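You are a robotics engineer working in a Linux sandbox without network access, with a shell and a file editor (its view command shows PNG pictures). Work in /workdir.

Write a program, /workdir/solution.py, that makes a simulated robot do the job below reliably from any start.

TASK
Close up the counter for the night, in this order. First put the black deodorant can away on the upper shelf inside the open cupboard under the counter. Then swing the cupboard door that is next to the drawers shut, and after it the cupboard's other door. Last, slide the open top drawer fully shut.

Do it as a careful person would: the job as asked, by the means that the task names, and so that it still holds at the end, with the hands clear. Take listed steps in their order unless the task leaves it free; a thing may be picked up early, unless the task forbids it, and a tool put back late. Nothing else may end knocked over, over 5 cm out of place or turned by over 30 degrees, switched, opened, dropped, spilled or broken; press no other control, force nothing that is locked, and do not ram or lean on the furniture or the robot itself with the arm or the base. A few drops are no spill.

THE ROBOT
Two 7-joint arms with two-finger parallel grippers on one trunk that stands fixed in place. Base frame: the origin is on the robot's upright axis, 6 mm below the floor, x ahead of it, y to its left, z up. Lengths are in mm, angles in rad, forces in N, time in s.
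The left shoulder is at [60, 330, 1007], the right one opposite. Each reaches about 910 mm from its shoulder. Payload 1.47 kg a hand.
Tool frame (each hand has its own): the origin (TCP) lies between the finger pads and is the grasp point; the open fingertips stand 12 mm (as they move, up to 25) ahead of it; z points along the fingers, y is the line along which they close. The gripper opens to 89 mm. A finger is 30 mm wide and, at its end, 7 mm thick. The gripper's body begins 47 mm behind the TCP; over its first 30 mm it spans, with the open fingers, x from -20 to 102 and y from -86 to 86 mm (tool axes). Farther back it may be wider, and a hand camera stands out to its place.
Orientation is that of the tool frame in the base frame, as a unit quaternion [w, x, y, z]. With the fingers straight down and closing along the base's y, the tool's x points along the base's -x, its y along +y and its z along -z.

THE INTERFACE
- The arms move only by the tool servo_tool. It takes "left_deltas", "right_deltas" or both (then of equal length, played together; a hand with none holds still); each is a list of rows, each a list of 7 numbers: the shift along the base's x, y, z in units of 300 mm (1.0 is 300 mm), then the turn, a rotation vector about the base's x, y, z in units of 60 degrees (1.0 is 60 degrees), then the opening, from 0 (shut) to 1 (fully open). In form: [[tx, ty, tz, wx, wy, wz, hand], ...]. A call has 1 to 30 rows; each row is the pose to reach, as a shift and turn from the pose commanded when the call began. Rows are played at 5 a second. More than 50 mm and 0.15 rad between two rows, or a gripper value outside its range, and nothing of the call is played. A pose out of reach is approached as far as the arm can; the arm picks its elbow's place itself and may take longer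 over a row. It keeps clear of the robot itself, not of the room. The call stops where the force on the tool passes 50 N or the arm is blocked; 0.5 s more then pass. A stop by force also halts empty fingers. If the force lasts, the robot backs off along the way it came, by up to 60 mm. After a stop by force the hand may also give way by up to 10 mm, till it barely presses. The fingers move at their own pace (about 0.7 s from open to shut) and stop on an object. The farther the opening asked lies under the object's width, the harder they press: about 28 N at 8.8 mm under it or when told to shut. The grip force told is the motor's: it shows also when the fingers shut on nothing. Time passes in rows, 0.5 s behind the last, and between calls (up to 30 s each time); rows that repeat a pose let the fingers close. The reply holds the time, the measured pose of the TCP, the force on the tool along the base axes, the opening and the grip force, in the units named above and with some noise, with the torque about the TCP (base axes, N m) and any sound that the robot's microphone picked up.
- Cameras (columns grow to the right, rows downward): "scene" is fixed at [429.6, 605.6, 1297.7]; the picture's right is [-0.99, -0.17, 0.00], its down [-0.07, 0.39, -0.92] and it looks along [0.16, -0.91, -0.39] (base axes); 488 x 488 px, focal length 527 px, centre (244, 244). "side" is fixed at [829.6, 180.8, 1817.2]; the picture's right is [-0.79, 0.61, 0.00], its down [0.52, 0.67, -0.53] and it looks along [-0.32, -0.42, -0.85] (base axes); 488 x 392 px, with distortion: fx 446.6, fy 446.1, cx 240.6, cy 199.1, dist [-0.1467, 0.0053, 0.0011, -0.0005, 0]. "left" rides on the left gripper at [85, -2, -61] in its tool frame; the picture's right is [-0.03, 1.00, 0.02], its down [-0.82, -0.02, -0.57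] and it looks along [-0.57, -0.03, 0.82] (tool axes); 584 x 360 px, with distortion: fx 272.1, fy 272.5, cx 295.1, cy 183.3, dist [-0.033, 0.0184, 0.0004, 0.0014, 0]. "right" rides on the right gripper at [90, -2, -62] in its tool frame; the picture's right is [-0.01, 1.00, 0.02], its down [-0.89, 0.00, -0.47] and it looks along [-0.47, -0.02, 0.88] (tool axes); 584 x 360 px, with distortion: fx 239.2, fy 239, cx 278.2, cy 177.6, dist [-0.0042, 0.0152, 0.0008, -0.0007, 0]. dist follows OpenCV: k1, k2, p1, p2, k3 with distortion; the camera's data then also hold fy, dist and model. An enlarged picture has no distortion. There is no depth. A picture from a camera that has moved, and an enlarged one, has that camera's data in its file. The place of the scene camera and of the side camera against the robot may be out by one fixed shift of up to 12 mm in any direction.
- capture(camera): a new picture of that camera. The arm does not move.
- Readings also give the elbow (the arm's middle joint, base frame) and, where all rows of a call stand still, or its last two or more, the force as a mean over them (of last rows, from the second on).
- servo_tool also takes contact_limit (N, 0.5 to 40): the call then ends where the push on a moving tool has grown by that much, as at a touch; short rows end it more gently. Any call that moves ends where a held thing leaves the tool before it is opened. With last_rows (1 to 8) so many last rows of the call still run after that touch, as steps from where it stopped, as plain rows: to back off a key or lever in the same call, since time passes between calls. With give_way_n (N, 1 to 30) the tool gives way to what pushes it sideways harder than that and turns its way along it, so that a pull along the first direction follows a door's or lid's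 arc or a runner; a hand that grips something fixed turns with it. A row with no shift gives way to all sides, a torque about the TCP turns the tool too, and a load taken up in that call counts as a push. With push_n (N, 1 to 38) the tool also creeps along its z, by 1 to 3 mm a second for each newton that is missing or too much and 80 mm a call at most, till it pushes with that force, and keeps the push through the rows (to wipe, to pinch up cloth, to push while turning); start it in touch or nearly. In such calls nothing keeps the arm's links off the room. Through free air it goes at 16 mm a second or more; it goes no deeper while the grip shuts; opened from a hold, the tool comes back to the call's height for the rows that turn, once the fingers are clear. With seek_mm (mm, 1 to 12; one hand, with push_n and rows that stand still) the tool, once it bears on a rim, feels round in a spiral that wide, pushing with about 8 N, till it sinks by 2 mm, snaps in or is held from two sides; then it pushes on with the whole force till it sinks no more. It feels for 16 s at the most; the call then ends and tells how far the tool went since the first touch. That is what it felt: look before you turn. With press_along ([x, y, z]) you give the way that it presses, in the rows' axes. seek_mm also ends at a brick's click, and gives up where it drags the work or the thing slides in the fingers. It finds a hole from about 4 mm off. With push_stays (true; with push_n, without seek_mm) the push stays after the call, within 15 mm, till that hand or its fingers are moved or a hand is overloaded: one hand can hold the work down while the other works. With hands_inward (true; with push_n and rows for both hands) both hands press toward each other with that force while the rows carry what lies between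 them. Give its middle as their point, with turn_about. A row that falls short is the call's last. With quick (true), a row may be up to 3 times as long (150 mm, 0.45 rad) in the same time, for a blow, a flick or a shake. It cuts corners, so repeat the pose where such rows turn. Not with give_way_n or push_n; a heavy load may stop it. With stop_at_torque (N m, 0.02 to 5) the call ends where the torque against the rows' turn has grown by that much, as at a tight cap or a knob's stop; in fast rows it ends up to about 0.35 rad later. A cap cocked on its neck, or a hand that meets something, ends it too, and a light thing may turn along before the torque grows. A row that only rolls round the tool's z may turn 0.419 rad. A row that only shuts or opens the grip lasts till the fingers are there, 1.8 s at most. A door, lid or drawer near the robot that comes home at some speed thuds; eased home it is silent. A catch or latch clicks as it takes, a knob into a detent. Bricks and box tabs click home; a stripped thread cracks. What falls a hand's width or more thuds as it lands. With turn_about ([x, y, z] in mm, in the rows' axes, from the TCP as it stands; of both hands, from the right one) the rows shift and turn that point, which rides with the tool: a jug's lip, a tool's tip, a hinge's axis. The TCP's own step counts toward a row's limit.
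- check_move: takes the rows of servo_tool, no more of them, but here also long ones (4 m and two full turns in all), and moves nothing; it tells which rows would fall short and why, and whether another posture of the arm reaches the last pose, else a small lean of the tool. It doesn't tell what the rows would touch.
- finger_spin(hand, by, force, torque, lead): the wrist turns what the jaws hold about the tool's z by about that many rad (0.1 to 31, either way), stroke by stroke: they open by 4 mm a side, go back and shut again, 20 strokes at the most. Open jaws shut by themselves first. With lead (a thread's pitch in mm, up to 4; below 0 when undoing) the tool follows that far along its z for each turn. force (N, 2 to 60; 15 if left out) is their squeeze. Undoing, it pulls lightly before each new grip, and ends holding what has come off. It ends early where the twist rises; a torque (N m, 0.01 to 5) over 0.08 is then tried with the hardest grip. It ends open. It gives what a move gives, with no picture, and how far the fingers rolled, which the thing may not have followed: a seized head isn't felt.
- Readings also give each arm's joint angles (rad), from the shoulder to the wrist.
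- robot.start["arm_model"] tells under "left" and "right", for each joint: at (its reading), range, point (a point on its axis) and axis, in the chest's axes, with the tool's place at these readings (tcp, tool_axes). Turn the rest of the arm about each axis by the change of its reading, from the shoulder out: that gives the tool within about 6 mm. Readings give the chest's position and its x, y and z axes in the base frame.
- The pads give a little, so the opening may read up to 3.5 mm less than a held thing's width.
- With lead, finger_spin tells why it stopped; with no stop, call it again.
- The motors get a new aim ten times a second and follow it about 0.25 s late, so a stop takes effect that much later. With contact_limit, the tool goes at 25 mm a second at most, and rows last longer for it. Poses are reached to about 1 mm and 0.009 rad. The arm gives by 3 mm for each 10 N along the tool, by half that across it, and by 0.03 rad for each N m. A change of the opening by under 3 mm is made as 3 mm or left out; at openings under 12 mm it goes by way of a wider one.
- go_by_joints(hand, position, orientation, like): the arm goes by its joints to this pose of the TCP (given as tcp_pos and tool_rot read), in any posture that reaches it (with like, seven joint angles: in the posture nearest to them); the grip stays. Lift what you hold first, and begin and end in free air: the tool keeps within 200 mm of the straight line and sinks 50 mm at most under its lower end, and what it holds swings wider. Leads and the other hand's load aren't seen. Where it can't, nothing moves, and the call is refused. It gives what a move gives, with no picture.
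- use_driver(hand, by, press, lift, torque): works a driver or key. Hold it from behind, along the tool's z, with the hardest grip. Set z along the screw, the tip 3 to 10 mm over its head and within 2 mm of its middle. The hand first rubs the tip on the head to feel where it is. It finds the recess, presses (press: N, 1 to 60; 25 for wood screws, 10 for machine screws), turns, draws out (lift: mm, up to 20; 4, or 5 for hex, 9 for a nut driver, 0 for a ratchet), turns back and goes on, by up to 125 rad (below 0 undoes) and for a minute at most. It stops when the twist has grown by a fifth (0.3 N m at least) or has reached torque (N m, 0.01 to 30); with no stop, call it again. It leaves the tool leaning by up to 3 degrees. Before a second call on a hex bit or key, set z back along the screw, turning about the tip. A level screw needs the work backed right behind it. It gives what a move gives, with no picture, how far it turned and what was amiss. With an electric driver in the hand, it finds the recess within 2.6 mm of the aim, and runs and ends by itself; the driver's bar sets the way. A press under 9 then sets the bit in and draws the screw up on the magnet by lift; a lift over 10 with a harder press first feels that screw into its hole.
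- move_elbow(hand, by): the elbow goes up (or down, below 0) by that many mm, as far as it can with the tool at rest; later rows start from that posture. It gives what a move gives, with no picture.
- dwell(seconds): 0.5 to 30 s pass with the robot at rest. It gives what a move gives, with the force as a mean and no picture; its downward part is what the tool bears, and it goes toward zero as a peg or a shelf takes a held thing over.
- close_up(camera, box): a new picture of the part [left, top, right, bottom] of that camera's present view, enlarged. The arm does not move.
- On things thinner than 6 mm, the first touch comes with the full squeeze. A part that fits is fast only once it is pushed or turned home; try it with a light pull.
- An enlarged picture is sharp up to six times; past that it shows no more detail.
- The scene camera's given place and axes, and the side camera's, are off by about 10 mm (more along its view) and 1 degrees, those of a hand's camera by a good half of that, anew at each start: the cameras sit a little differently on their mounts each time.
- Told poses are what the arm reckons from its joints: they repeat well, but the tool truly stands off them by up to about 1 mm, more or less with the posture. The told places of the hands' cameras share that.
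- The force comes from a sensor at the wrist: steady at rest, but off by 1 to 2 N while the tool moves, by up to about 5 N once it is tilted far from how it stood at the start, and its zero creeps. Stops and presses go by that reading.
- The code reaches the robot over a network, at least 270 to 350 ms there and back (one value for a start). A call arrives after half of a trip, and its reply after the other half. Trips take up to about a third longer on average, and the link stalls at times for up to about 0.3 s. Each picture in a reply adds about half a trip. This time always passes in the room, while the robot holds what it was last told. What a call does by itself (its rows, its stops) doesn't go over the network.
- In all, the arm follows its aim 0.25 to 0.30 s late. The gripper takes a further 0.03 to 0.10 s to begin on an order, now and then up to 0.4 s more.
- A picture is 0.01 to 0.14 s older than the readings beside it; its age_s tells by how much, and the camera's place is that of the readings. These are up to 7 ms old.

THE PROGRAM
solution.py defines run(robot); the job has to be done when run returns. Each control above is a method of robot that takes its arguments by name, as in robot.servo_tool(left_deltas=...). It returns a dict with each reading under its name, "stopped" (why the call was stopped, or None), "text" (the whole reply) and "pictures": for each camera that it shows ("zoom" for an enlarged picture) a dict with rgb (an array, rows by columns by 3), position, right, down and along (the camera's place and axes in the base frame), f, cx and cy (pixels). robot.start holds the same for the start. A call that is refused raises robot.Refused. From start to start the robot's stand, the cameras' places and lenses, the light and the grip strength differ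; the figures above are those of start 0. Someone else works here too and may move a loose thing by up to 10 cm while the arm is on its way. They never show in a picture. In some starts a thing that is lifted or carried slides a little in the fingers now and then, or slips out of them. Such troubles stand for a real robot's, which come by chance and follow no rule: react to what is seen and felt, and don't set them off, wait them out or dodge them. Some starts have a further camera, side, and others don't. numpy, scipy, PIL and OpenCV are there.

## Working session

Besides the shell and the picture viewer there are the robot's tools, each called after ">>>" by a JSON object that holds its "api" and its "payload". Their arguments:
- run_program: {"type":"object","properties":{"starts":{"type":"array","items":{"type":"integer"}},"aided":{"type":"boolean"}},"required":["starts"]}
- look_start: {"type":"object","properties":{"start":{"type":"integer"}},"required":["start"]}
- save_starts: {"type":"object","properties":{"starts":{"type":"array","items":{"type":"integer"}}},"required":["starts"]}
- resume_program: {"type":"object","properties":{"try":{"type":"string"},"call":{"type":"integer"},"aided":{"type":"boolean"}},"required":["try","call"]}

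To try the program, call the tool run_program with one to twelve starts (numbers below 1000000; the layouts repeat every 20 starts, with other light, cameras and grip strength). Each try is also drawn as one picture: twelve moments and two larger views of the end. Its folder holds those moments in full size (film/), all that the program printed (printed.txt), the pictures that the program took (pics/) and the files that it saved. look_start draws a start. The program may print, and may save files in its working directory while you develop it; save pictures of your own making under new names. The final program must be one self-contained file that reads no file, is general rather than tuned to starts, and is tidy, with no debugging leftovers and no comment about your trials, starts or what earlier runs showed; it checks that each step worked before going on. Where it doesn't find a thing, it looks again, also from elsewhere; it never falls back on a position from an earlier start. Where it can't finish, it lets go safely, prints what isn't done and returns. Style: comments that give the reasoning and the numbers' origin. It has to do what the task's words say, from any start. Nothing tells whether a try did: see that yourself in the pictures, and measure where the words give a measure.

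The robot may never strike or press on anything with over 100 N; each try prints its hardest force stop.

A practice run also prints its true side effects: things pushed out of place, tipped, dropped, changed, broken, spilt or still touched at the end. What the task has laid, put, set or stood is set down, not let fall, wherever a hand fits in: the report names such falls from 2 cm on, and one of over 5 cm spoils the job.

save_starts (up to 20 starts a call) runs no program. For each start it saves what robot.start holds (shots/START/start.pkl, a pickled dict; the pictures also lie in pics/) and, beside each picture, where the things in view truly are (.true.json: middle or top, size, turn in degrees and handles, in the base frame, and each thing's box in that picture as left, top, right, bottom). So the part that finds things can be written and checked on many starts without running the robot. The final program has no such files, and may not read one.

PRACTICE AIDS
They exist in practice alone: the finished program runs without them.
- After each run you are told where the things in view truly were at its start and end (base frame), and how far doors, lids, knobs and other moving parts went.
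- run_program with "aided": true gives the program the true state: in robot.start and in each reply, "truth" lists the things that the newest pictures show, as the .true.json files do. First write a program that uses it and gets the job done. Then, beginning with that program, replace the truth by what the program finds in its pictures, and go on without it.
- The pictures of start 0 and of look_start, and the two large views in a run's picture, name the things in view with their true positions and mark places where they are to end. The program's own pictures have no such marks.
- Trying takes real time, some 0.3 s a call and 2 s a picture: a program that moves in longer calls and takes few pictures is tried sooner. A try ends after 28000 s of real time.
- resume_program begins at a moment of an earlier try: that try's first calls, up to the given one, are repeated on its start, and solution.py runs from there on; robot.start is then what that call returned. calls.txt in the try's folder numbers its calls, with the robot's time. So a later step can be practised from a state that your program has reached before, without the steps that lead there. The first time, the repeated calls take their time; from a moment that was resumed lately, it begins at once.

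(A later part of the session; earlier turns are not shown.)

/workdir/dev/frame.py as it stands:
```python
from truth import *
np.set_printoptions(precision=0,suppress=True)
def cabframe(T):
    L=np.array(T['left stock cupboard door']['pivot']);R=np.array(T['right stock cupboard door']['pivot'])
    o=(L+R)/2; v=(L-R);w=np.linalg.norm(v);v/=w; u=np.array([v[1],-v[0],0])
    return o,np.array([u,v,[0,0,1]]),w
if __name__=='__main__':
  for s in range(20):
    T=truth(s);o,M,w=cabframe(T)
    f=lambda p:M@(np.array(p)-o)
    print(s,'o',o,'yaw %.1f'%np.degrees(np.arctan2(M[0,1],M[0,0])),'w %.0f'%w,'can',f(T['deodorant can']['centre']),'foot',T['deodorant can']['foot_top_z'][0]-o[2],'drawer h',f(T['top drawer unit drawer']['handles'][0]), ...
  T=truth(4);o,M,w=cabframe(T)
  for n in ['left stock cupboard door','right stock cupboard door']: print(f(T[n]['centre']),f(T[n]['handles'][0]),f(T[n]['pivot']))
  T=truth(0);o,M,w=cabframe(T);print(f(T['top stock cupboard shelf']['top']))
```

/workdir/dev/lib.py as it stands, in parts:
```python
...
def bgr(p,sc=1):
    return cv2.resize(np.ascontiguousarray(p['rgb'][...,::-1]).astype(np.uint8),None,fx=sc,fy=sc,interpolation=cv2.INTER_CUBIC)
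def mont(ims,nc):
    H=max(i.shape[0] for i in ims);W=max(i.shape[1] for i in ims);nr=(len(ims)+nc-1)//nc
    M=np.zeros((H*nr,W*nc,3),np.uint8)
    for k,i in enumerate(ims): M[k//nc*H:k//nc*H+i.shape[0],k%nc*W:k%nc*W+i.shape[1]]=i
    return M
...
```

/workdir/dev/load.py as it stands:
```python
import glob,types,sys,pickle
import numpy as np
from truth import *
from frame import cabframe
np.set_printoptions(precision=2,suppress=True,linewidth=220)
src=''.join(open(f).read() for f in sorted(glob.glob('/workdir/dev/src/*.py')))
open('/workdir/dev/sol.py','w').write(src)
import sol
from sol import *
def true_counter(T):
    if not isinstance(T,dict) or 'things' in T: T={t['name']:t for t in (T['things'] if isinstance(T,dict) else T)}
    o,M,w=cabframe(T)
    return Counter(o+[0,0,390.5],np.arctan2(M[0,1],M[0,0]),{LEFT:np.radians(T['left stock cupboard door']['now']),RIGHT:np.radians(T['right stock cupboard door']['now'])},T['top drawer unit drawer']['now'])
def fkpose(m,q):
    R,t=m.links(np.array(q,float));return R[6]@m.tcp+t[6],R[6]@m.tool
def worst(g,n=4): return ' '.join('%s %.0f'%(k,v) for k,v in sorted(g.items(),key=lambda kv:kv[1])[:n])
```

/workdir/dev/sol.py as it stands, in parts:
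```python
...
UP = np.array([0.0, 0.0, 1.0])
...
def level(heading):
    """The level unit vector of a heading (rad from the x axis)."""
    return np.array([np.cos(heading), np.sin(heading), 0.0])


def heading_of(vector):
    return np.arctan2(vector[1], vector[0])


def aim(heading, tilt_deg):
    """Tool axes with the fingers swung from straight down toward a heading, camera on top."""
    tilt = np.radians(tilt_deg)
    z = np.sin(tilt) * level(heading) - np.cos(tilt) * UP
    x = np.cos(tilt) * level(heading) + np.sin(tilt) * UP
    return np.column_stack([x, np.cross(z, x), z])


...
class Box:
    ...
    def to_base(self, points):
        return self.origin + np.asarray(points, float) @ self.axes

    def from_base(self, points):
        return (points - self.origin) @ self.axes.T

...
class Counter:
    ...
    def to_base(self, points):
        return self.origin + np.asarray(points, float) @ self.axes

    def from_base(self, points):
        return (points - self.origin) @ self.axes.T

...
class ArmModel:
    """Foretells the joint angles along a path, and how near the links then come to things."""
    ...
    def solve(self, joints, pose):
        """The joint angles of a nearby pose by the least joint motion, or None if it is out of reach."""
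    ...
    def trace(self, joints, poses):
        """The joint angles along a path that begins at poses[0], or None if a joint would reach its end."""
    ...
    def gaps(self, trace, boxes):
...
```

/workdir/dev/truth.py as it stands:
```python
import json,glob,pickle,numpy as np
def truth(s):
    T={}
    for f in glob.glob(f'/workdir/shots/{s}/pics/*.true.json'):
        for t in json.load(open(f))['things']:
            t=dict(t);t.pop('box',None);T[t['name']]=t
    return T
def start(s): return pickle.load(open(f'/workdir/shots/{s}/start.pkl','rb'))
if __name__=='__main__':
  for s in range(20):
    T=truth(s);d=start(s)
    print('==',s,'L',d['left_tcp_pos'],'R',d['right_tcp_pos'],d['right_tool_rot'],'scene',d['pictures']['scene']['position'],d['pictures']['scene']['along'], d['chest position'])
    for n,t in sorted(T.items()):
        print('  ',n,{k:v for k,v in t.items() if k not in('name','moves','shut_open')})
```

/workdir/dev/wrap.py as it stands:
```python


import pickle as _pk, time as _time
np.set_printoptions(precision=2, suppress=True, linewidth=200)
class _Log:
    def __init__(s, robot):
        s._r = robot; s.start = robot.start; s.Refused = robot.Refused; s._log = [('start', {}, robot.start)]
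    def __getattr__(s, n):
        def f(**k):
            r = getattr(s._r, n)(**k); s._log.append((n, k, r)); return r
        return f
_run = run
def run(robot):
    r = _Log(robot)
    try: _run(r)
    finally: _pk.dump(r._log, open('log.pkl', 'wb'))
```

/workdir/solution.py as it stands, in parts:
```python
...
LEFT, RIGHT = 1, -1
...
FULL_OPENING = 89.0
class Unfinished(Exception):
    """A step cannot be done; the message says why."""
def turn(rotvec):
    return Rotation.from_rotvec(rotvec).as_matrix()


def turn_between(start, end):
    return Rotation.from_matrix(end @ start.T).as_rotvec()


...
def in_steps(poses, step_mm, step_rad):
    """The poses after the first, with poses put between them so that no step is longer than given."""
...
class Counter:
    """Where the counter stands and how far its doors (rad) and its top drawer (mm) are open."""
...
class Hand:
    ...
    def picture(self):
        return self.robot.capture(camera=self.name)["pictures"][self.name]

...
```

View /workdir/out/a.png

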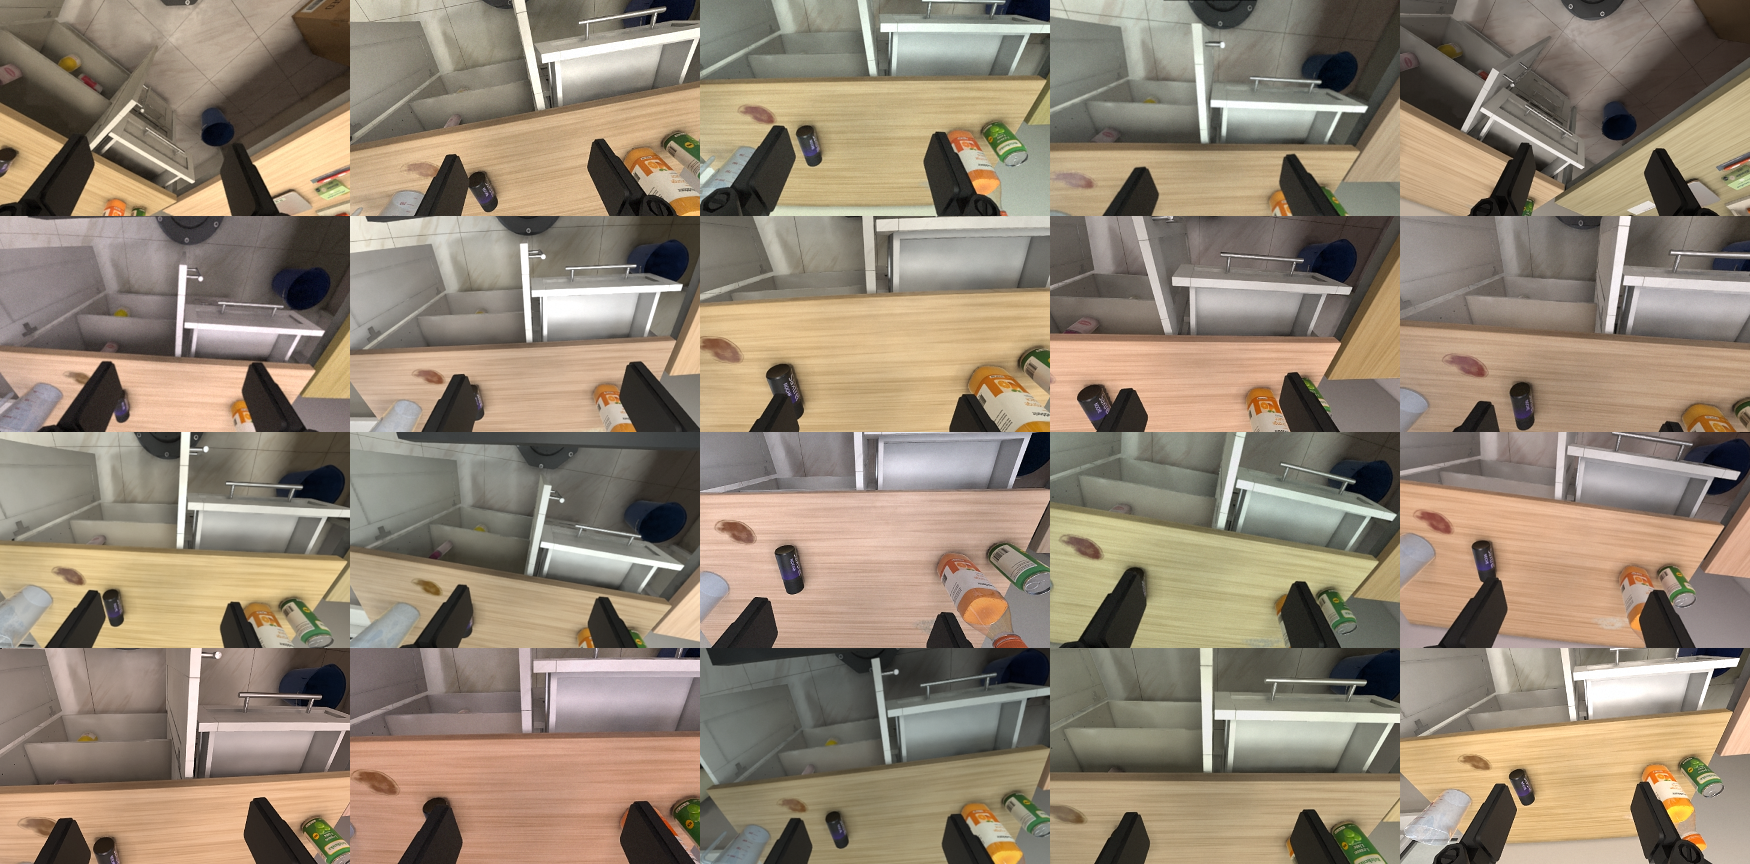

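```bash
cd /workdir/dev; cat > t9.py <<'E'
from load import *
def swivelled(m,pose,h,k):
    q=np.array([h,-0.7,0,2.26,0,1.32,0.])
    q=m.trace(q,[fkpose(m,q),pose])[-1]
    for i in range(10): q=m.solve(q+np.array([1,0,-.6,0,-.5,0,.5])*k/10,pose)
    return q
if __name__=='__main__':
 for tl in [5,-8,-15]:
  print('TILT',tl)
  for s in [0,1,4,7,8,13,15]:
    c=true_counter(truth(s));m=ArmModel(start(s),'right');S=m.shoulder;sh=c.from_base(S);B=c.to_base
    parts=c.parts();parts.pop('shelf');h=heading_of(B([0,50,0])-S);ready=(S+330*level(h)+120*UP,aim(h,15));out=[]
    for k in [-0.35,-0.15,0,0.15,0.35]:
      q=swivelled(m,ready,h,k);lift=(B([138,100,130]),aim(c.yaw,48));q=m.trace(q,[ready,lift])[-1];res=[]
      for v,ud,dv,dh in itertools.product([90],[-185 if tl<0 else -175],[-40,0,40],[-15,0,15]):
        vd=sh[1]+(v-sh[1])*(ud-sh[0])/(115-sh[0])+dv
        h1=heading_of(c.to_base([ud,vd,0])-S)+np.radians(dh);h2=c.yaw
        path=[lift,(B([ud,vd,100]),aim(h1,0)),(B([ud,vd,-80]),aim(h1,tl)),(B([ud+15,vd,-190]),aim(h1,tl+3)),(B([-90,vd,-260]),aim(h1,15)),(B([-10,(v+vd)/2,-285]),aim((h1+h2)/2,37)),(B([115,v,-315]),aim(h2,48)),(B([115,v,-349]),aim(h2,48))]
        tr=m.trace(q,path)
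        if tr is None: continue
        g=m.gaps(tr,parts);j=np.abs(np.diff(tr,axis=0)).max();res.append((min(min(g.values()),35)-100*max(0,j-.2),worst(g,1),j))
      r=max(res);out.append('%s j%.2f (med %.2f)'%(r[1],r[2],np.median([r[2] for r in res])))
    print(s,' | '.join(out))
E
python3 t9.py
```

```text
TILT 5
0 worktop 48 j0.28 (med 0.47) | worktop 40 j0.19 (med 0.29) | worktop 47 j0.16 (med 0.19) | worktop 47 j0.15 (med 0.15) | worktop 47 j0.14 (med 0.19)
1 worktop 49 j0.31 (med 0.42) | worktop 49 j0.21 (med 0.26) | worktop 49 j0.19 (med 0.19) | worktop 51 j0.19 (med 0.15) | worktop 51 j0.18 (med 0.18)
4 plate 31 j0.28 (med 0.52) | plate 35 j0.19 (med 0.25) | worktop 35 j0.14 (med 0.22) | worktop 39 j0.18 (med 0.26) | worktop 36 j0.14 (med 0.30)
7 self 39 j0.61 (med 0.62) | worktop 33 j0.30 (med 0.38) | worktop 38 j0.23 (med 0.36) | worktop 24 j0.19 (med 0.37) | worktop 38 j0.14 (med 0.23)
8 worktop 21 j0.19 (med 0.68) | worktop 20 j0.21 (med 0.44) | worktop 17 j0.17 (med 0.47) | worktop 16 j0.14 (med 0.54) | left door 36 j0.20 (med 0.30)
13 self 37 j0.56 (med 0.57) | worktop 34 j0.29 (med 0.34) | worktop 38 j0.23 (med 0.35) | worktop 25 j0.20 (med 0.35) | worktop 38 j0.15 (med 0.21)
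15 worktop 52 j0.34 (med 0.47) | worktop 54 j0.25 (med 0.30) | worktop 54 j0.16 (med 0.26) | worktop 43 j0.13 (med 0.27) | worktop 43 j0.14 (med 0.26)
TILT -8
0 worktop 37 j0.26 (med 0.28) | worktop 47 j0.20 (med 0.18) | worktop 62 j0.19 (med 0.16) | worktop 49 j0.18 (med 0.14) | worktop 46 j0.14 (med 0.15)
1 worktop 35 j0.22 (med 0.27) | worktop 41 j0.19 (med 0.19) | worktop 54 j0.20 (med 0.16) | worktop 54 j0.18 (med 0.15) | worktop 51 j0.16 (med 0.14)
4 worktop 40 j0.27 (med 0.31) | worktop 37 j0.15 (med 0.17) | worktop 36 j0.15 (med 0.14) | worktop 38 j0.14 (med 0.14) | worktop 38 j0.17 (med 0.15)
7 worktop 34 j0.42 (med 0.44) | worktop 34 j0.24 (med 0.27) | worktop 35 j0.20 (med 0.22) | worktop 35 j0.17 (med 0.18) | worktop 20 j0.15 (med 0.20)
8 worktop 30 j0.30 (med 0.32) | worktop 33 j0.23 (med 0.20) | worktop 25 j0.15 (med 0.16) | worktop 20 j0.14 (med 0.15) | worktop 19 j0.19 (med 0.20)
13 worktop 34 j0.48 (med 0.52) | worktop 34 j0.25 (med 0.28) | worktop 35 j0.21 (med 0.22) | worktop 35 j0.17 (med 0.19) | worktop 20 j0.15 (med 0.20)
15 worktop 38 j0.26 (med 0.26) | worktop 54 j0.15 (med 0.16) | worktop 54 j0.19 (med 0.21) | worktop 41 j0.15 (med 0.31) | worktop 35 j0.22 (med 0.26)
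TILT -15
0 worktop 43 j0.28 (med 0.31) | worktop 43 j0.20 (med 0.19) | worktop 59 j0.19 (med 0.18) | worktop 52 j0.18 (med 0.17) | worktop 42 j0.18 (med 0.19)
1 worktop 38 j0.27 (med 0.29) | worktop 37 j0.20 (med 0.19) | worktop 51 j0.20 (med 0.17) | worktop 51 j0.18 (med 0.17) | worktop 51 j0.16 (med 0.17)
4 worktop 36 j0.28 (med 0.36) | worktop 36 j0.17 (med 0.19) | worktop 35 j0.18 (med 0.18) | worktop 38 j0.17 (med 0.17) | worktop 36 j0.21 (med 0.19)
7 worktop 39 j0.45 (med 0.44) | worktop 39 j0.27 (med 0.27) | worktop 35 j0.22 (med 0.22) | worktop 31 j0.18 (med 0.19) | worktop 17 j0.19 (med 0.21)
8 worktop 33 j0.29 (med 0.35) | worktop 27 j0.19 (med 0.20) | worktop 24 j0.18 (med 0.18) | worktop 20 j0.18 (med 0.18) | worktop 19 j0.19 (med 0.21)
13 worktop 39 j0.52 (med 0.52) | worktop 39 j0.28 (med 0.28) | worktop 36 j0.22 (med 0.22) | worktop 31 j0.18 (med 0.19) | worktop 18 j0.19 (med 0.21)
15 worktop 33 j0.29 (med 0.29) | worktop 51 j0.20 (med 0.19) | worktop 51 j0.19 (med 0.21) | worktop 37 j0.17 (med 0.33) | worktop 44 j0.24 (med 0.26)
```

```bash
cd /workdir/dev; cat > src/30_hand.py <<'E'


class Hand:
    """One arm: its latest readings, and moves along paths of poses (place, tool axes)."""

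    def __init__(self, robot, name):
        self.robot, self.name = robot, name
        self.readings = robot.start
        self.model = ArmModel(robot.start, name)
        self.opening = float(self.read("gripper_width"))
        self.first_view = View(self, robot.start["pictures"][name])

    def read(self, what):
        return np.array(self.readings[f"{self.name}_{what}"], float)

    @property
    def pose(self):
        return self.read("tcp_pos"), Rotation.from_quat(np.roll(self.read("tool_rot"), -1)).as_matrix()

    @property
    def joints(self):
        return self.read("joint angles")

    def rows(self, poses):
        place, axes = self.pose
        grip = float(np.clip(self.opening / FULL_OPENING, 0, 1))
        return [[*((p - place) / 300).tolist(), *(turn_between(axes, r) / (np.pi / 3)).tolist(), grip]
                for p, r in poses]

    def play(self, poses, **options):
        for first in range(0, len(poses), 30):
            rows = {f"{self.name}_deltas": self.rows(poses[first:first + 30])}
            self.readings = self.robot.servo_tool(**rows, **options)
            if self.readings["stopped"]:
                return self.readings["stopped"]
        return None

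    def follow(self, poses, speed=150.0, **options):
        """Goes through the poses at that speed (mm/s). Gives why the move was stopped, or None."""
        steps = in_steps([self.pose, *poses], speed / 5, min(0.14, speed / 1200))
        return self.play(steps + steps[-1:], **options)

    def move(self, poses, speed=150.0):
        stopped = self.follow(poses, speed)
        if stopped:
            raise Unfinished(f"the {self.name} arm was stopped ({stopped})")

    def set_opening(self, width):
        self.opening = width
        return self.play([self.pose] * 3)

    def raise_elbow(self, by=200):
        self.readings = self.robot.move_elbow(hand=self.name, by=by)

    def look(self):
        return View(self, self.robot.capture(camera=self.name)["pictures"][self.name])

    def pose_to_see(self, eye, target, roll):
        """The pose that puts the camera at `eye`, aimed at `target` and rolled about its line of sight."""
        sight = target - eye
        camera = aim(heading_of(sight), np.degrees(np.arctan2(np.hypot(*sight[:2]), -sight[2])))
        camera = camera @ turn([0, 0, roll + np.pi / 2])
        axes = camera @ self.first_view.mount_axes.T
        return eye - axes @ self.first_view.mount_place, axes

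    def room(self, path, boxes):
        trace = self.model.trace(self.joints, [self.pose, *path])
        if trace is None:
            return -np.inf
        gaps = self.model.gaps(trace, boxes)
        jump = np.abs(np.diff(trace, axis=0, prepend=[self.joints])).max()
        self.dbg = (sorted((round(float(v)), k) for k, v in gaps.items())[:2], round(float(jump), 2), trace[-1])
        return min(gaps.values()) - 50 * max(0, jump - 0.2)

    def best_path(self, paths, boxes, enough=35):
        best, most = None, -np.inf
        for i, path in enumerate(paths):
            room = self.room(path, boxes)
            if room > most:
                best, most, dbg = path, room, (i, self.dbg)
            if most >= enough:
                break
        print('best', round(most), dbg)
        return best
E
cat > src/25_view.py <<'E'


class View:
    """A hand camera's picture, with the camera's seat on the tool and the tool's pose."""

    def __init__(self, hand, picture):
        self.hand, self.opening = hand.name, float(hand.read("gripper_width"))
        self.tcp, self.tool = hand.pose
        self.rgb = np.asarray(picture["rgb"], np.float32)
        self.mount_place = self.tool.T @ (picture["position"] - self.tcp)
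        self.mount_axes = self.tool.T @ np.column_stack([picture[key] for key in ("right", "down", "along")])
E
cat > gather.py <<'E'


def things(r):
    t = r['truth']; return {x['name']: x for x in (t['things'] if isinstance(t, dict) else t)}

def run(robot):
    T = things(robot.start)
    L = np.array(T['left stock cupboard door']['pivot']); R = np.array(T['right stock cupboard door']['pivot'])
    c = Counter((L + R) / 2 + [0, 0, 390.5], heading_of(L - R) - np.pi / 2, {LEFT: np.radians(T['left stock cupboard door']['now']), RIGHT: np.radians(T['right stock cupboard door']['now'])}, T['top drawer unit drawer']['now'])
    B = c.to_base
    left, right = Hand(robot, 'left'), Hand(robot, 'right')
    left.opening = right.opening = 0
    p, r = left.pose
    left.move(left.best_path([[(p + 30 * UP, r), (np.array([350, 400, 1320.]), aim(np.pi + h, 0))] for h in (-0.6, -0.3, 0, 0.3)], {}), 200)
    left.look()
    S = right.model.shoulder; sh = c.from_base(S)
    sg = -np.sign(right.joints[6]); p, r = right.pose
    right.play([(p, r @ turn([0, 0, sg * a])) for a in np.linspace(0, np.pi, 11)])
    right.move([(S + 320 * level(0) + 150 * UP, aim(0, 20))], 200); right.raise_elbow()
    for h in (0.3, -0.45):
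        right.move([(S + 320 * level(h) + 310 * UP, aim(h, 45))], 200); right.look()
    h = heading_of(B([0, 50, 0]) - S)
    right.move([(S + 330 * level(h) + 150 * UP, aim(h, 15))], 200); right.raise_elbow(); print(right.joints)
    right.move(right.best_path([[right.pose_to_see(B([-230, v, z]), B([120, 0, -380]), np.radians(a))] for z in (130, 170) for a in (-130, 130, -100, 100) for v in (0, 60, -60)], c.parts()), 200)
    right.look()
    right.move([(S + 300 * level(h) + 170 * UP, aim(h, 40))], 200); right.look(); print(right.joints)
    mid = np.array(T['deodorant can']['centre']); hd = c.yaw
    A = aim(hd, 48); g = mid - level(hd) * 18; g[2] = c.origin[2] + 31
    right.opening = 78
    right.move([(g - 90 * A[:, 2] + 30 * UP, A)]); right.look()
    for n, k, r in robot._log:
        if 'truth' in r: T.update(things(r))
    for n in T:
        if 'centre' in T[n] and 'size' in T[n] and (T[n]['centre'][2] < 880 or 'deodorant can' in n) and 'cap' not in n: print(n, c.from_base(np.array(T[n]['centre'])).round(), T[n]['size'], round(T[n]['yaw'] - np.degrees(c.yaw)))
E
cat src/*.py gather.py wrap.py > ../solution.py
```

```text
(no output)
```

>>> {"api": "run_program", "payload": {"starts": [40,41,44,47,48,55], "aided": true}}

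```text
start 40: the program ran to its end; ended at 31 s after 17 calls; force stops 0; side effects: none; picture: runs/007_start40/film.png
truly, at the start (base frame, mm): deodorant can middle [704.0, -536.0, 929.0], turned 51.0 degrees; top stock cupboard shelf top [751.0, -702.0, 526.0], turned -129.0 degrees; left stock cupboard door middle [584.0, -197.0, 517.0], turned to 90.0 degrees (shut 0.0, open 108.0); right stock cupboard door middle [216.0, -654.0, 517.0], turned to 93.5 degrees (shut 0.0, open 108.0); top drawer unit drawer middle [878.0, -163.0, 787.0], slid to 150.0 (shut 0.0, open 475.0); measuring jug middle [511.0, -756.0, 978.0], turned -149.0 degrees
truly, at the end (base frame, mm): deodorant can middle [704.0, -536.0, 929.0], turned 51.0 degrees; left stock cupboard door middle [584.0, -197.0, 517.0], turned to 90.0 degrees (shut 0.0, open 108.0); right stock cupboard door middle [216.0, -654.0, 517.0], turned to 93.5 degrees (shut 0.0, open 108.0); top drawer unit drawer middle [878.0, -163.0, 787.0], slid to 150.0 (shut 0.0, open 475.0); deodorant cap middle [741.0, -566.0, 929.0], turned 51.0 degrees; measuring jug middle [511.0, -756.0, 978.0], turned -149.0 degrees; orange juice bottle middle [978.0, -204.0, 1022.0], turned -139.0 degrees
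truly, parts that move: left stock cupboard door turns from 0 (shut) to 108 (open) degrees: 90 at the start, 90 to 90 on the way, 90 at the end; right stock cupboard door turns from 0 (shut) to 108 (open) degrees: 93.5 at the start, 93.5 to 93.5 on the way, 93.5 at the end; top drawer unit drawer slides from 0 (shut) to 475 (open) mm: 150 at the start, 150 to 150 on the way, 150 at the end
best 62 (3, ([(62, 'head'), (150, 'mast')], 0.08, array([ 0.58, -0.27, -0.54,  1.16, -0.17,  2.21, -2.89])))
[-0.22 -0.68 -0.04  2.16 -0.04  1.39  0.04]
best 92 (0, ([(92, 'self'), (135, 'column')], 0.1, array([ 0.27, -1.05, -0.84,  2.8 , -0.48,  0.77, -1.79])))
[-0.35 -1.12  0.03  2.52  0.06  1.04 -0.05]
deodorant can [157. 100.  24.] [47.0, 47.0, 112.0] 90

start 41: the program crashed; ended at 0 s after 0 calls; force stops 0; side effects: none; picture: runs/007_start41/film.png
truly, at the start (base frame, mm): deodorant can middle [689.0, -84.0, 916.0], turned 96.0 degrees; left stock cupboard door middle [369.0, 64.0, 504.0], turned to 87.2 degrees (shut 0.0, open 108.0); right stock cupboard door middle [430.0, -495.0, 504.0], turned to 86.8 degrees (shut 0.0, open 108.0); top drawer unit drawer middle [551.0, 303.0, 774.0], slid to 150.0 (shut 0.0, open 475.0); lid middle [651.0, 344.0, 1122.0], turned -94.0 degrees; orange juice bottle middle [651.0, 344.0, 1010.0], turned -94.0 degrees; deodorant cap middle [735.0, -79.0, 916.0], turned 96.0 degrees
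truly, at the end (base frame, mm): deodorant can middle [689.0, -84.0, 916.0], turned 96.0 degrees; left stock cupboard door middle [369.0, 64.0, 504.0], turned to 87.2 degrees (shut 0.0, open 108.0); right stock cupboard door middle [430.0, -495.0, 504.0], turned to 86.8 degrees (shut 0.0, open 108.0); top drawer unit drawer middle [551.0, 303.0, 774.0], slid to 150.0 (shut 0.0, open 475.0); lid middle [651.0, 344.0, 1122.0], turned -94.0 degrees; orange juice bottle middle [651.0, 344.0, 1010.0], turned -94.0 degrees; deodorant cap middle [735.0, -79.0, 916.0], turned 96.0 degrees
truly, parts that move: left stock cupboard door turns from 0 (shut) to 108 (open) degrees: 87.2 at the start, 87.2 to 87.2 on the way, 87.2 at the end; right stock cupboard door turns from 0 (shut) to 108 (open) degrees: 86.8 at the start, 86.8 to 86.8 on the way, 86.8 at the end; top drawer unit drawer slides from 0 (shut) to 475 (open) mm: 150 at the start, 150 to 150 on the way, 150 at the end
Traceback (most recent call last):
  File "solution.py", line 370, in run
    try: _run(r)
         ~~~~^^^
  File "solution.py", line 335, in run
    left.move(left.best_path([[(p + 30 * UP, r), (np.array([350, 400, 1320.]), aim(np.pi + h, 0))] for h in (-0.6, -0.3, 0, 0.3)], {}), 200)
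              ~~~~~~~~~~~~~~^^^^^^^^^^^^^^^^^^^^^^^^^^^^^^^^^^^^^^^^^^^^^^^^^^^^^^^^^^^^^^^^^^^^^^^^^^^^^^^^^^^^^^^^^^^^^^^^^^^^^^^^^^
  File "solution.py", line 320, in best_path
    print('best', round(most), dbg)
                  ~~~~~^^^^^^
OverflowError: cannot convert float infinity to integer

start 44: the program ran to its end; ended at 33 s after 17 calls; force stops 0; side effects: none; picture: runs/007_start44/film.png
truly, at the start (base frame, mm): deodorant can middle [576.0, -693.0, 919.0], turned 51.0 degrees; top stock cupboard shelf top [623.0, -859.0, 515.0], turned -129.0 degrees; left stock cupboard door middle [455.0, -355.0, 506.0], turned to 90.0 degrees (shut 0.0, open 108.0); right stock cupboard door middle [95.0, -806.0, 506.0], turned to 90.0 degrees (shut 0.0, open 108.0); top drawer unit drawer middle [738.0, -311.0, 776.0], slid to 163.8 (shut 0.0, open 475.0)
truly, at the end (base frame, mm): deodorant can middle [576.0, -693.0, 919.0], turned 51.0 degrees; top stock cupboard shelf top [623.0, -859.0, 515.0], turned -129.0 degrees; left stock cupboard door middle [455.0, -355.0, 506.0], turned to 90.0 degrees (shut 0.0, open 108.0); right stock cupboard door middle [95.0, -806.0, 506.0], turned to 90.0 degrees (shut 0.0, open 108.0); top drawer unit drawer middle [738.0, -311.0, 776.0], slid to 163.8 (shut 0.0, open 475.0); deodorant cap middle [614.0, -723.0, 919.0], turned 51.0 degrees; measuring jug middle [400.0, -954.0, 967.0], turned -125.0 degrees; orange juice bottle middle [849.0, -360.0, 1011.0], turned -139.0 degrees; shampoo cap middle [410.0, -880.0, 646.0], turned 173.0 degrees
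truly, parts that move: left stock cupboard door turns from 0 (shut) to 108 (open) degrees: 90 at the start, 90 to 90 on the way, 90 at the end; right stock cupboard door turns from 0 (shut) to 108 (open) degrees: 90 at the start, 90 to 90 on the way, 90 at the end; top drawer unit drawer slides from 0 (shut) to 475 (open) mm: 163.8 at the start, 163.8 to 163.8 on the way, 163.8 at the end
best 78 (3, ([(78, 'head'), (159, 'mast')], 0.08, array([ 0.48, -0.26, -0.48,  1.16, -0.15,  2.2 , -2.92])))
[-0.5  -0.68 -0.12  2.15 -0.1   1.4   0.1 ]
best 127 (0, ([(127, 'self'), (143, 'mast')], 0.1, array([ 0.17, -1.21, -1.1 ,  2.49, -0.62,  1.24, -2.3 ])))
[-0.73 -1.11  0.01  2.51  0.03  1.05 -0.02]
deodorant can [157. 100.  24.] [47.0, 47.0, 113.0] 90

start 47: the program ran to its end; ended at 33 s after 17 calls; force stops 0; side effects: none; picture: runs/007_start47/film.png
truly, at the start (base frame, mm): deodorant can middle [651.0, -112.0, 926.0], turned 93.0 degrees; left stock cupboard door middle [337.0, 61.0, 514.0], turned to 90.0 degrees (shut 0.0, open 108.0); right stock cupboard door middle [367.0, -535.0, 514.0], turned to 97.5 degrees (shut 0.0, open 108.0); top drawer unit drawer middle [534.0, 283.0, 784.0], slid to 150.0 (shut 0.0, open 475.0); lid middle [635.0, 318.0, 1132.0], turned -97.0 degrees; drink can middle [582.0, 404.0, 960.0], turned -111.0 degrees; orange juice bottle middle [635.0, 318.0, 1019.0], turned -97.0 degrees; measuring jug middle [631.0, -381.0, 975.0], turned -23.0 degrees
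truly, at the end (base frame, mm): deodorant can middle [651.0, -112.0, 926.0], turned 93.0 degrees; left stock cupboard door middle [337.0, 61.0, 514.0], turned to 90.0 degrees (shut 0.0, open 108.0); right stock cupboard door middle [367.0, -535.0, 514.0], turned to 97.5 degrees (shut 0.0, open 108.0); top drawer unit drawer middle [534.0, 283.0, 784.0], slid to 150.0 (shut 0.0, open 475.0); deodorant cap middle [699.0, -109.0, 926.0], turned 93.0 degrees; measuring jug middle [631.0, -381.0, 975.0], turned -23.0 degrees; lid middle [635.0, 318.0, 1132.0], turned -97.0 degrees; drink can middle [582.0, 404.0, 960.0], turned -111.0 degrees; orange juice bottle middle [635.0, 318.0, 1019.0], turned -97.0 degrees
truly, parts that move: left stock cupboard door turns from 0 (shut) to 108 (open) degrees: 90 at the start, 90 to 90 on the way, 90 at the end; right stock cupboard door turns from 0 (shut) to 108 (open) degrees: 97.5 at the start, 97.5 to 97.5 on the way, 97.5 at the end; top drawer unit drawer slides from 0 (shut) to 475 (open) mm: 150 at the start, 150 to 150 on the way, 150 at the end
best 116 (0, ([(116, 'head'), (195, 'mast')], 0.08, array([-0.75, -0.23,  0.36,  1.16,  0.1 ,  2.2 ,  2.2 ])))
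[ 0.44 -0.68 -0.05  2.16 -0.05  1.4   0.04]
best 92 (0, ([(92, 'self'), (132, 'column')], 0.1, array([ 0.9 , -1.22, -0.9 ,  2.8 , -0.51,  1.  , -1.9 ])))
[ 0.29 -1.12  0.03  2.52  0.05  1.05 -0.04]
deodorant can [156. 100.  24.] [47.0, 47.0, 112.0] 90

start 48: the program ran to its end; ended at 34 s after 17 calls; force stops 0; side effects: none; picture: runs/007_start48/film.png
truly, at the start (base frame, mm): deodorant can middle [672.0, -317.0, 926.0], turned 84.0 degrees; top stock cupboard shelf top [800.0, -432.0, 522.0], turned -96.0 degrees; left stock cupboard door middle [389.0, -116.0, 513.0], turned to 82.2 degrees (shut 0.0, open 108.0); right stock cupboard door middle [329.0, -651.0, 513.0], turned to 82.7 degrees (shut 0.0, open 108.0); top drawer unit drawer middle [607.0, 93.0, 783.0], slid to 161.9 (shut 0.0, open 475.0); measuring jug middle [613.0, -552.0, 975.0], turned -107.0 degrees; deodorant cap middle [721.0, -323.0, 926.0], turned 84.0 degrees; lid middle [725.0, 110.0, 1131.0], turned -106.0 degrees
truly, at the end (base frame, mm): deodorant can middle [672.0, -317.0, 926.0], turned 84.0 degrees; top stock cupboard shelf top [800.0, -432.0, 522.0], turned -96.0 degrees; left stock cupboard door middle [389.0, -116.0, 513.0], turned to 82.2 degrees (shut 0.0, open 108.0); right stock cupboard door middle [329.0, -651.0, 513.0], turned to 82.7 degrees (shut 0.0, open 108.0); top drawer unit drawer middle [607.0, 93.0, 783.0], slid to 161.9 (shut 0.0, open 475.0); deodorant cap middle [721.0, -323.0, 926.0], turned 84.0 degrees; measuring jug middle [613.0, -552.0, 975.0], turned -107.0 degrees; shampoo cap middle [626.0, -543.0, 653.0], turned -115.0 degrees; orange juice bottle middle [725.0, 110.0, 1019.0], turned -106.0 degrees
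truly, parts that move: left stock cupboard door turns from 0 (shut) to 108 (open) degrees: 82.2 at the start, 82.2 to 82.2 on the way, 82.2 at the end; right stock cupboard door turns from 0 (shut) to 108 (open) degrees: 82.7 at the start, 82.7 to 82.7 on the way, 82.7 at the end; top drawer unit drawer slides from 0 (shut) to 475 (open) mm: 161.9 at the start, 161.9 to 161.9 on the way, 161.9 at the end
best 57 (3, ([(57, 'head'), (146, 'mast')], 0.09, array([ 0.62, -0.28, -0.56,  1.16, -0.18,  2.21, -2.88])))
[-0.28 -0.68  0.15  2.15  0.11  1.41 -0.11]
best 110 (0, ([(110, 'self'), (138, 'column')], 0.1, array([ 0.31, -0.98, -0.8 ,  2.68, -0.3 ,  1.07, -2.36])))
[-0.41 -1.15  0.16  2.51  0.34  1.1  -0.29]
deodorant can [157. 100.  24.] [48.0, 48.0, 114.0] 90

start 55: the program ran to its end; ended at 33 s after 17 calls; force stops 0; side effects: none; picture: runs/007_start55/film.png
truly, at the start (base frame, mm): deodorant can middle [691.0, -24.0, 916.0], turned 86.0 degrees; left stock cupboard door middle [401.0, 184.0, 505.0], turned to 90.0 degrees (shut 0.0, open 108.0); right stock cupboard door middle [362.0, -398.0, 505.0], turned to 92.3 degrees (shut 0.0, open 108.0); top drawer unit drawer middle [621.0, 381.0, 774.0], slid to 150.0 (shut 0.0, open 475.0); measuring jug middle [747.0, -258.0, 966.0], turned -119.0 degrees; lid middle [726.0, 404.0, 1123.0], turned -104.0 degrees; deodorant cap middle [738.0, -28.0, 916.0], turned 86.0 degrees
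truly, at the end (base frame, mm): deodorant can middle [691.0, -24.0, 916.0], turned 86.0 degrees; left stock cupboard door middle [401.0, 184.0, 505.0], turned to 90.0 degrees (shut 0.0, open 108.0); right stock cupboard door middle [362.0, -398.0, 505.0], turned to 92.3 degrees (shut 0.0, open 108.0); top drawer unit drawer middle [621.0, 381.0, 774.0], slid to 150.0 (shut 0.0, open 475.0); deodorant cap middle [738.0, -28.0, 916.0], turned 86.0 degrees; measuring jug middle [747.0, -258.0, 966.0], turned -119.0 degrees; lid middle [726.0, 404.0, 1123.0], turned -104.0 degrees; orange juice bottle middle [726.0, 404.0, 1010.0], turned -104.0 degrees
truly, parts that move: left stock cupboard door turns from 0 (shut) to 108 (open) degrees: 90 at the start, 90 to 90 on the way, 90 at the end; right stock cupboard door turns from 0 (shut) to 108 (open) degrees: 92.3 at the start, 92.3 to 92.3 on the way, 92.3 at the end; top drawer unit drawer slides from 0 (shut) to 475 (open) mm: 150 at the start, 150 to 150 on the way, 150 at the end
best 175 (3, ([(175, 'head'), (214, 'self')], 0.08, array([ 0.92, -0.34, -0.7 ,  1.15, -0.28,  2.24, -2.77])))
[ 0.55 -0.68 -0.02  2.16 -0.02  1.39  0.02]
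best 101 (0, ([(101, 'self'), (149, 'column')], 0.1, array([ 1.04, -0.74, -0.6 ,  2.74, -0.38,  0.61, -1.63])))
[ 0.45 -1.12  0.03  2.51  0.06  1.05 -0.05]
deodorant can [155. 101.  22.] [46.0, 46.0, 109.0] 90
```

```bash
cd /workdir/dev; cat > pics.py <<'E'
import sys,pickle,glob
from lib import *
def logs(run): return [(f.split('/')[-2],pickle.load(open(f,'rb'))) for f in sorted(glob.glob(f'/workdir/runs/{run}*/log.pkl'))]
if __name__=='__main__':
    sc=float(sys.argv[2]);ims=[]
    for name,L in logs(sys.argv[1]):
        P=[(i,r['pictures'][k['camera']]) for i,(n,k,r) in enumerate(L) if n=='capture']
        sel=eval(sys.argv[3]) if len(sys.argv)>3 else range(len(P))
        for j in sel:
            if j>=len(P) or not P: continue
            im=bgr(P[j][1],sc);cv2.putText(im,f'{name[9:]} {j}:{P[j][0]}',(3,18),0,0.6,(0,0,255),2);ims.append(im)
    cv2.imwrite('/workdir/out/a.png',mont(ims,int(sys.argv[4]) if len(sys.argv)>4 else max(1,int(1900//ims[0].shape[1]))))
E
python3 pics.py 007 0.6 "[1,2,3,4,5]" 5
```

```text
(no output)
```

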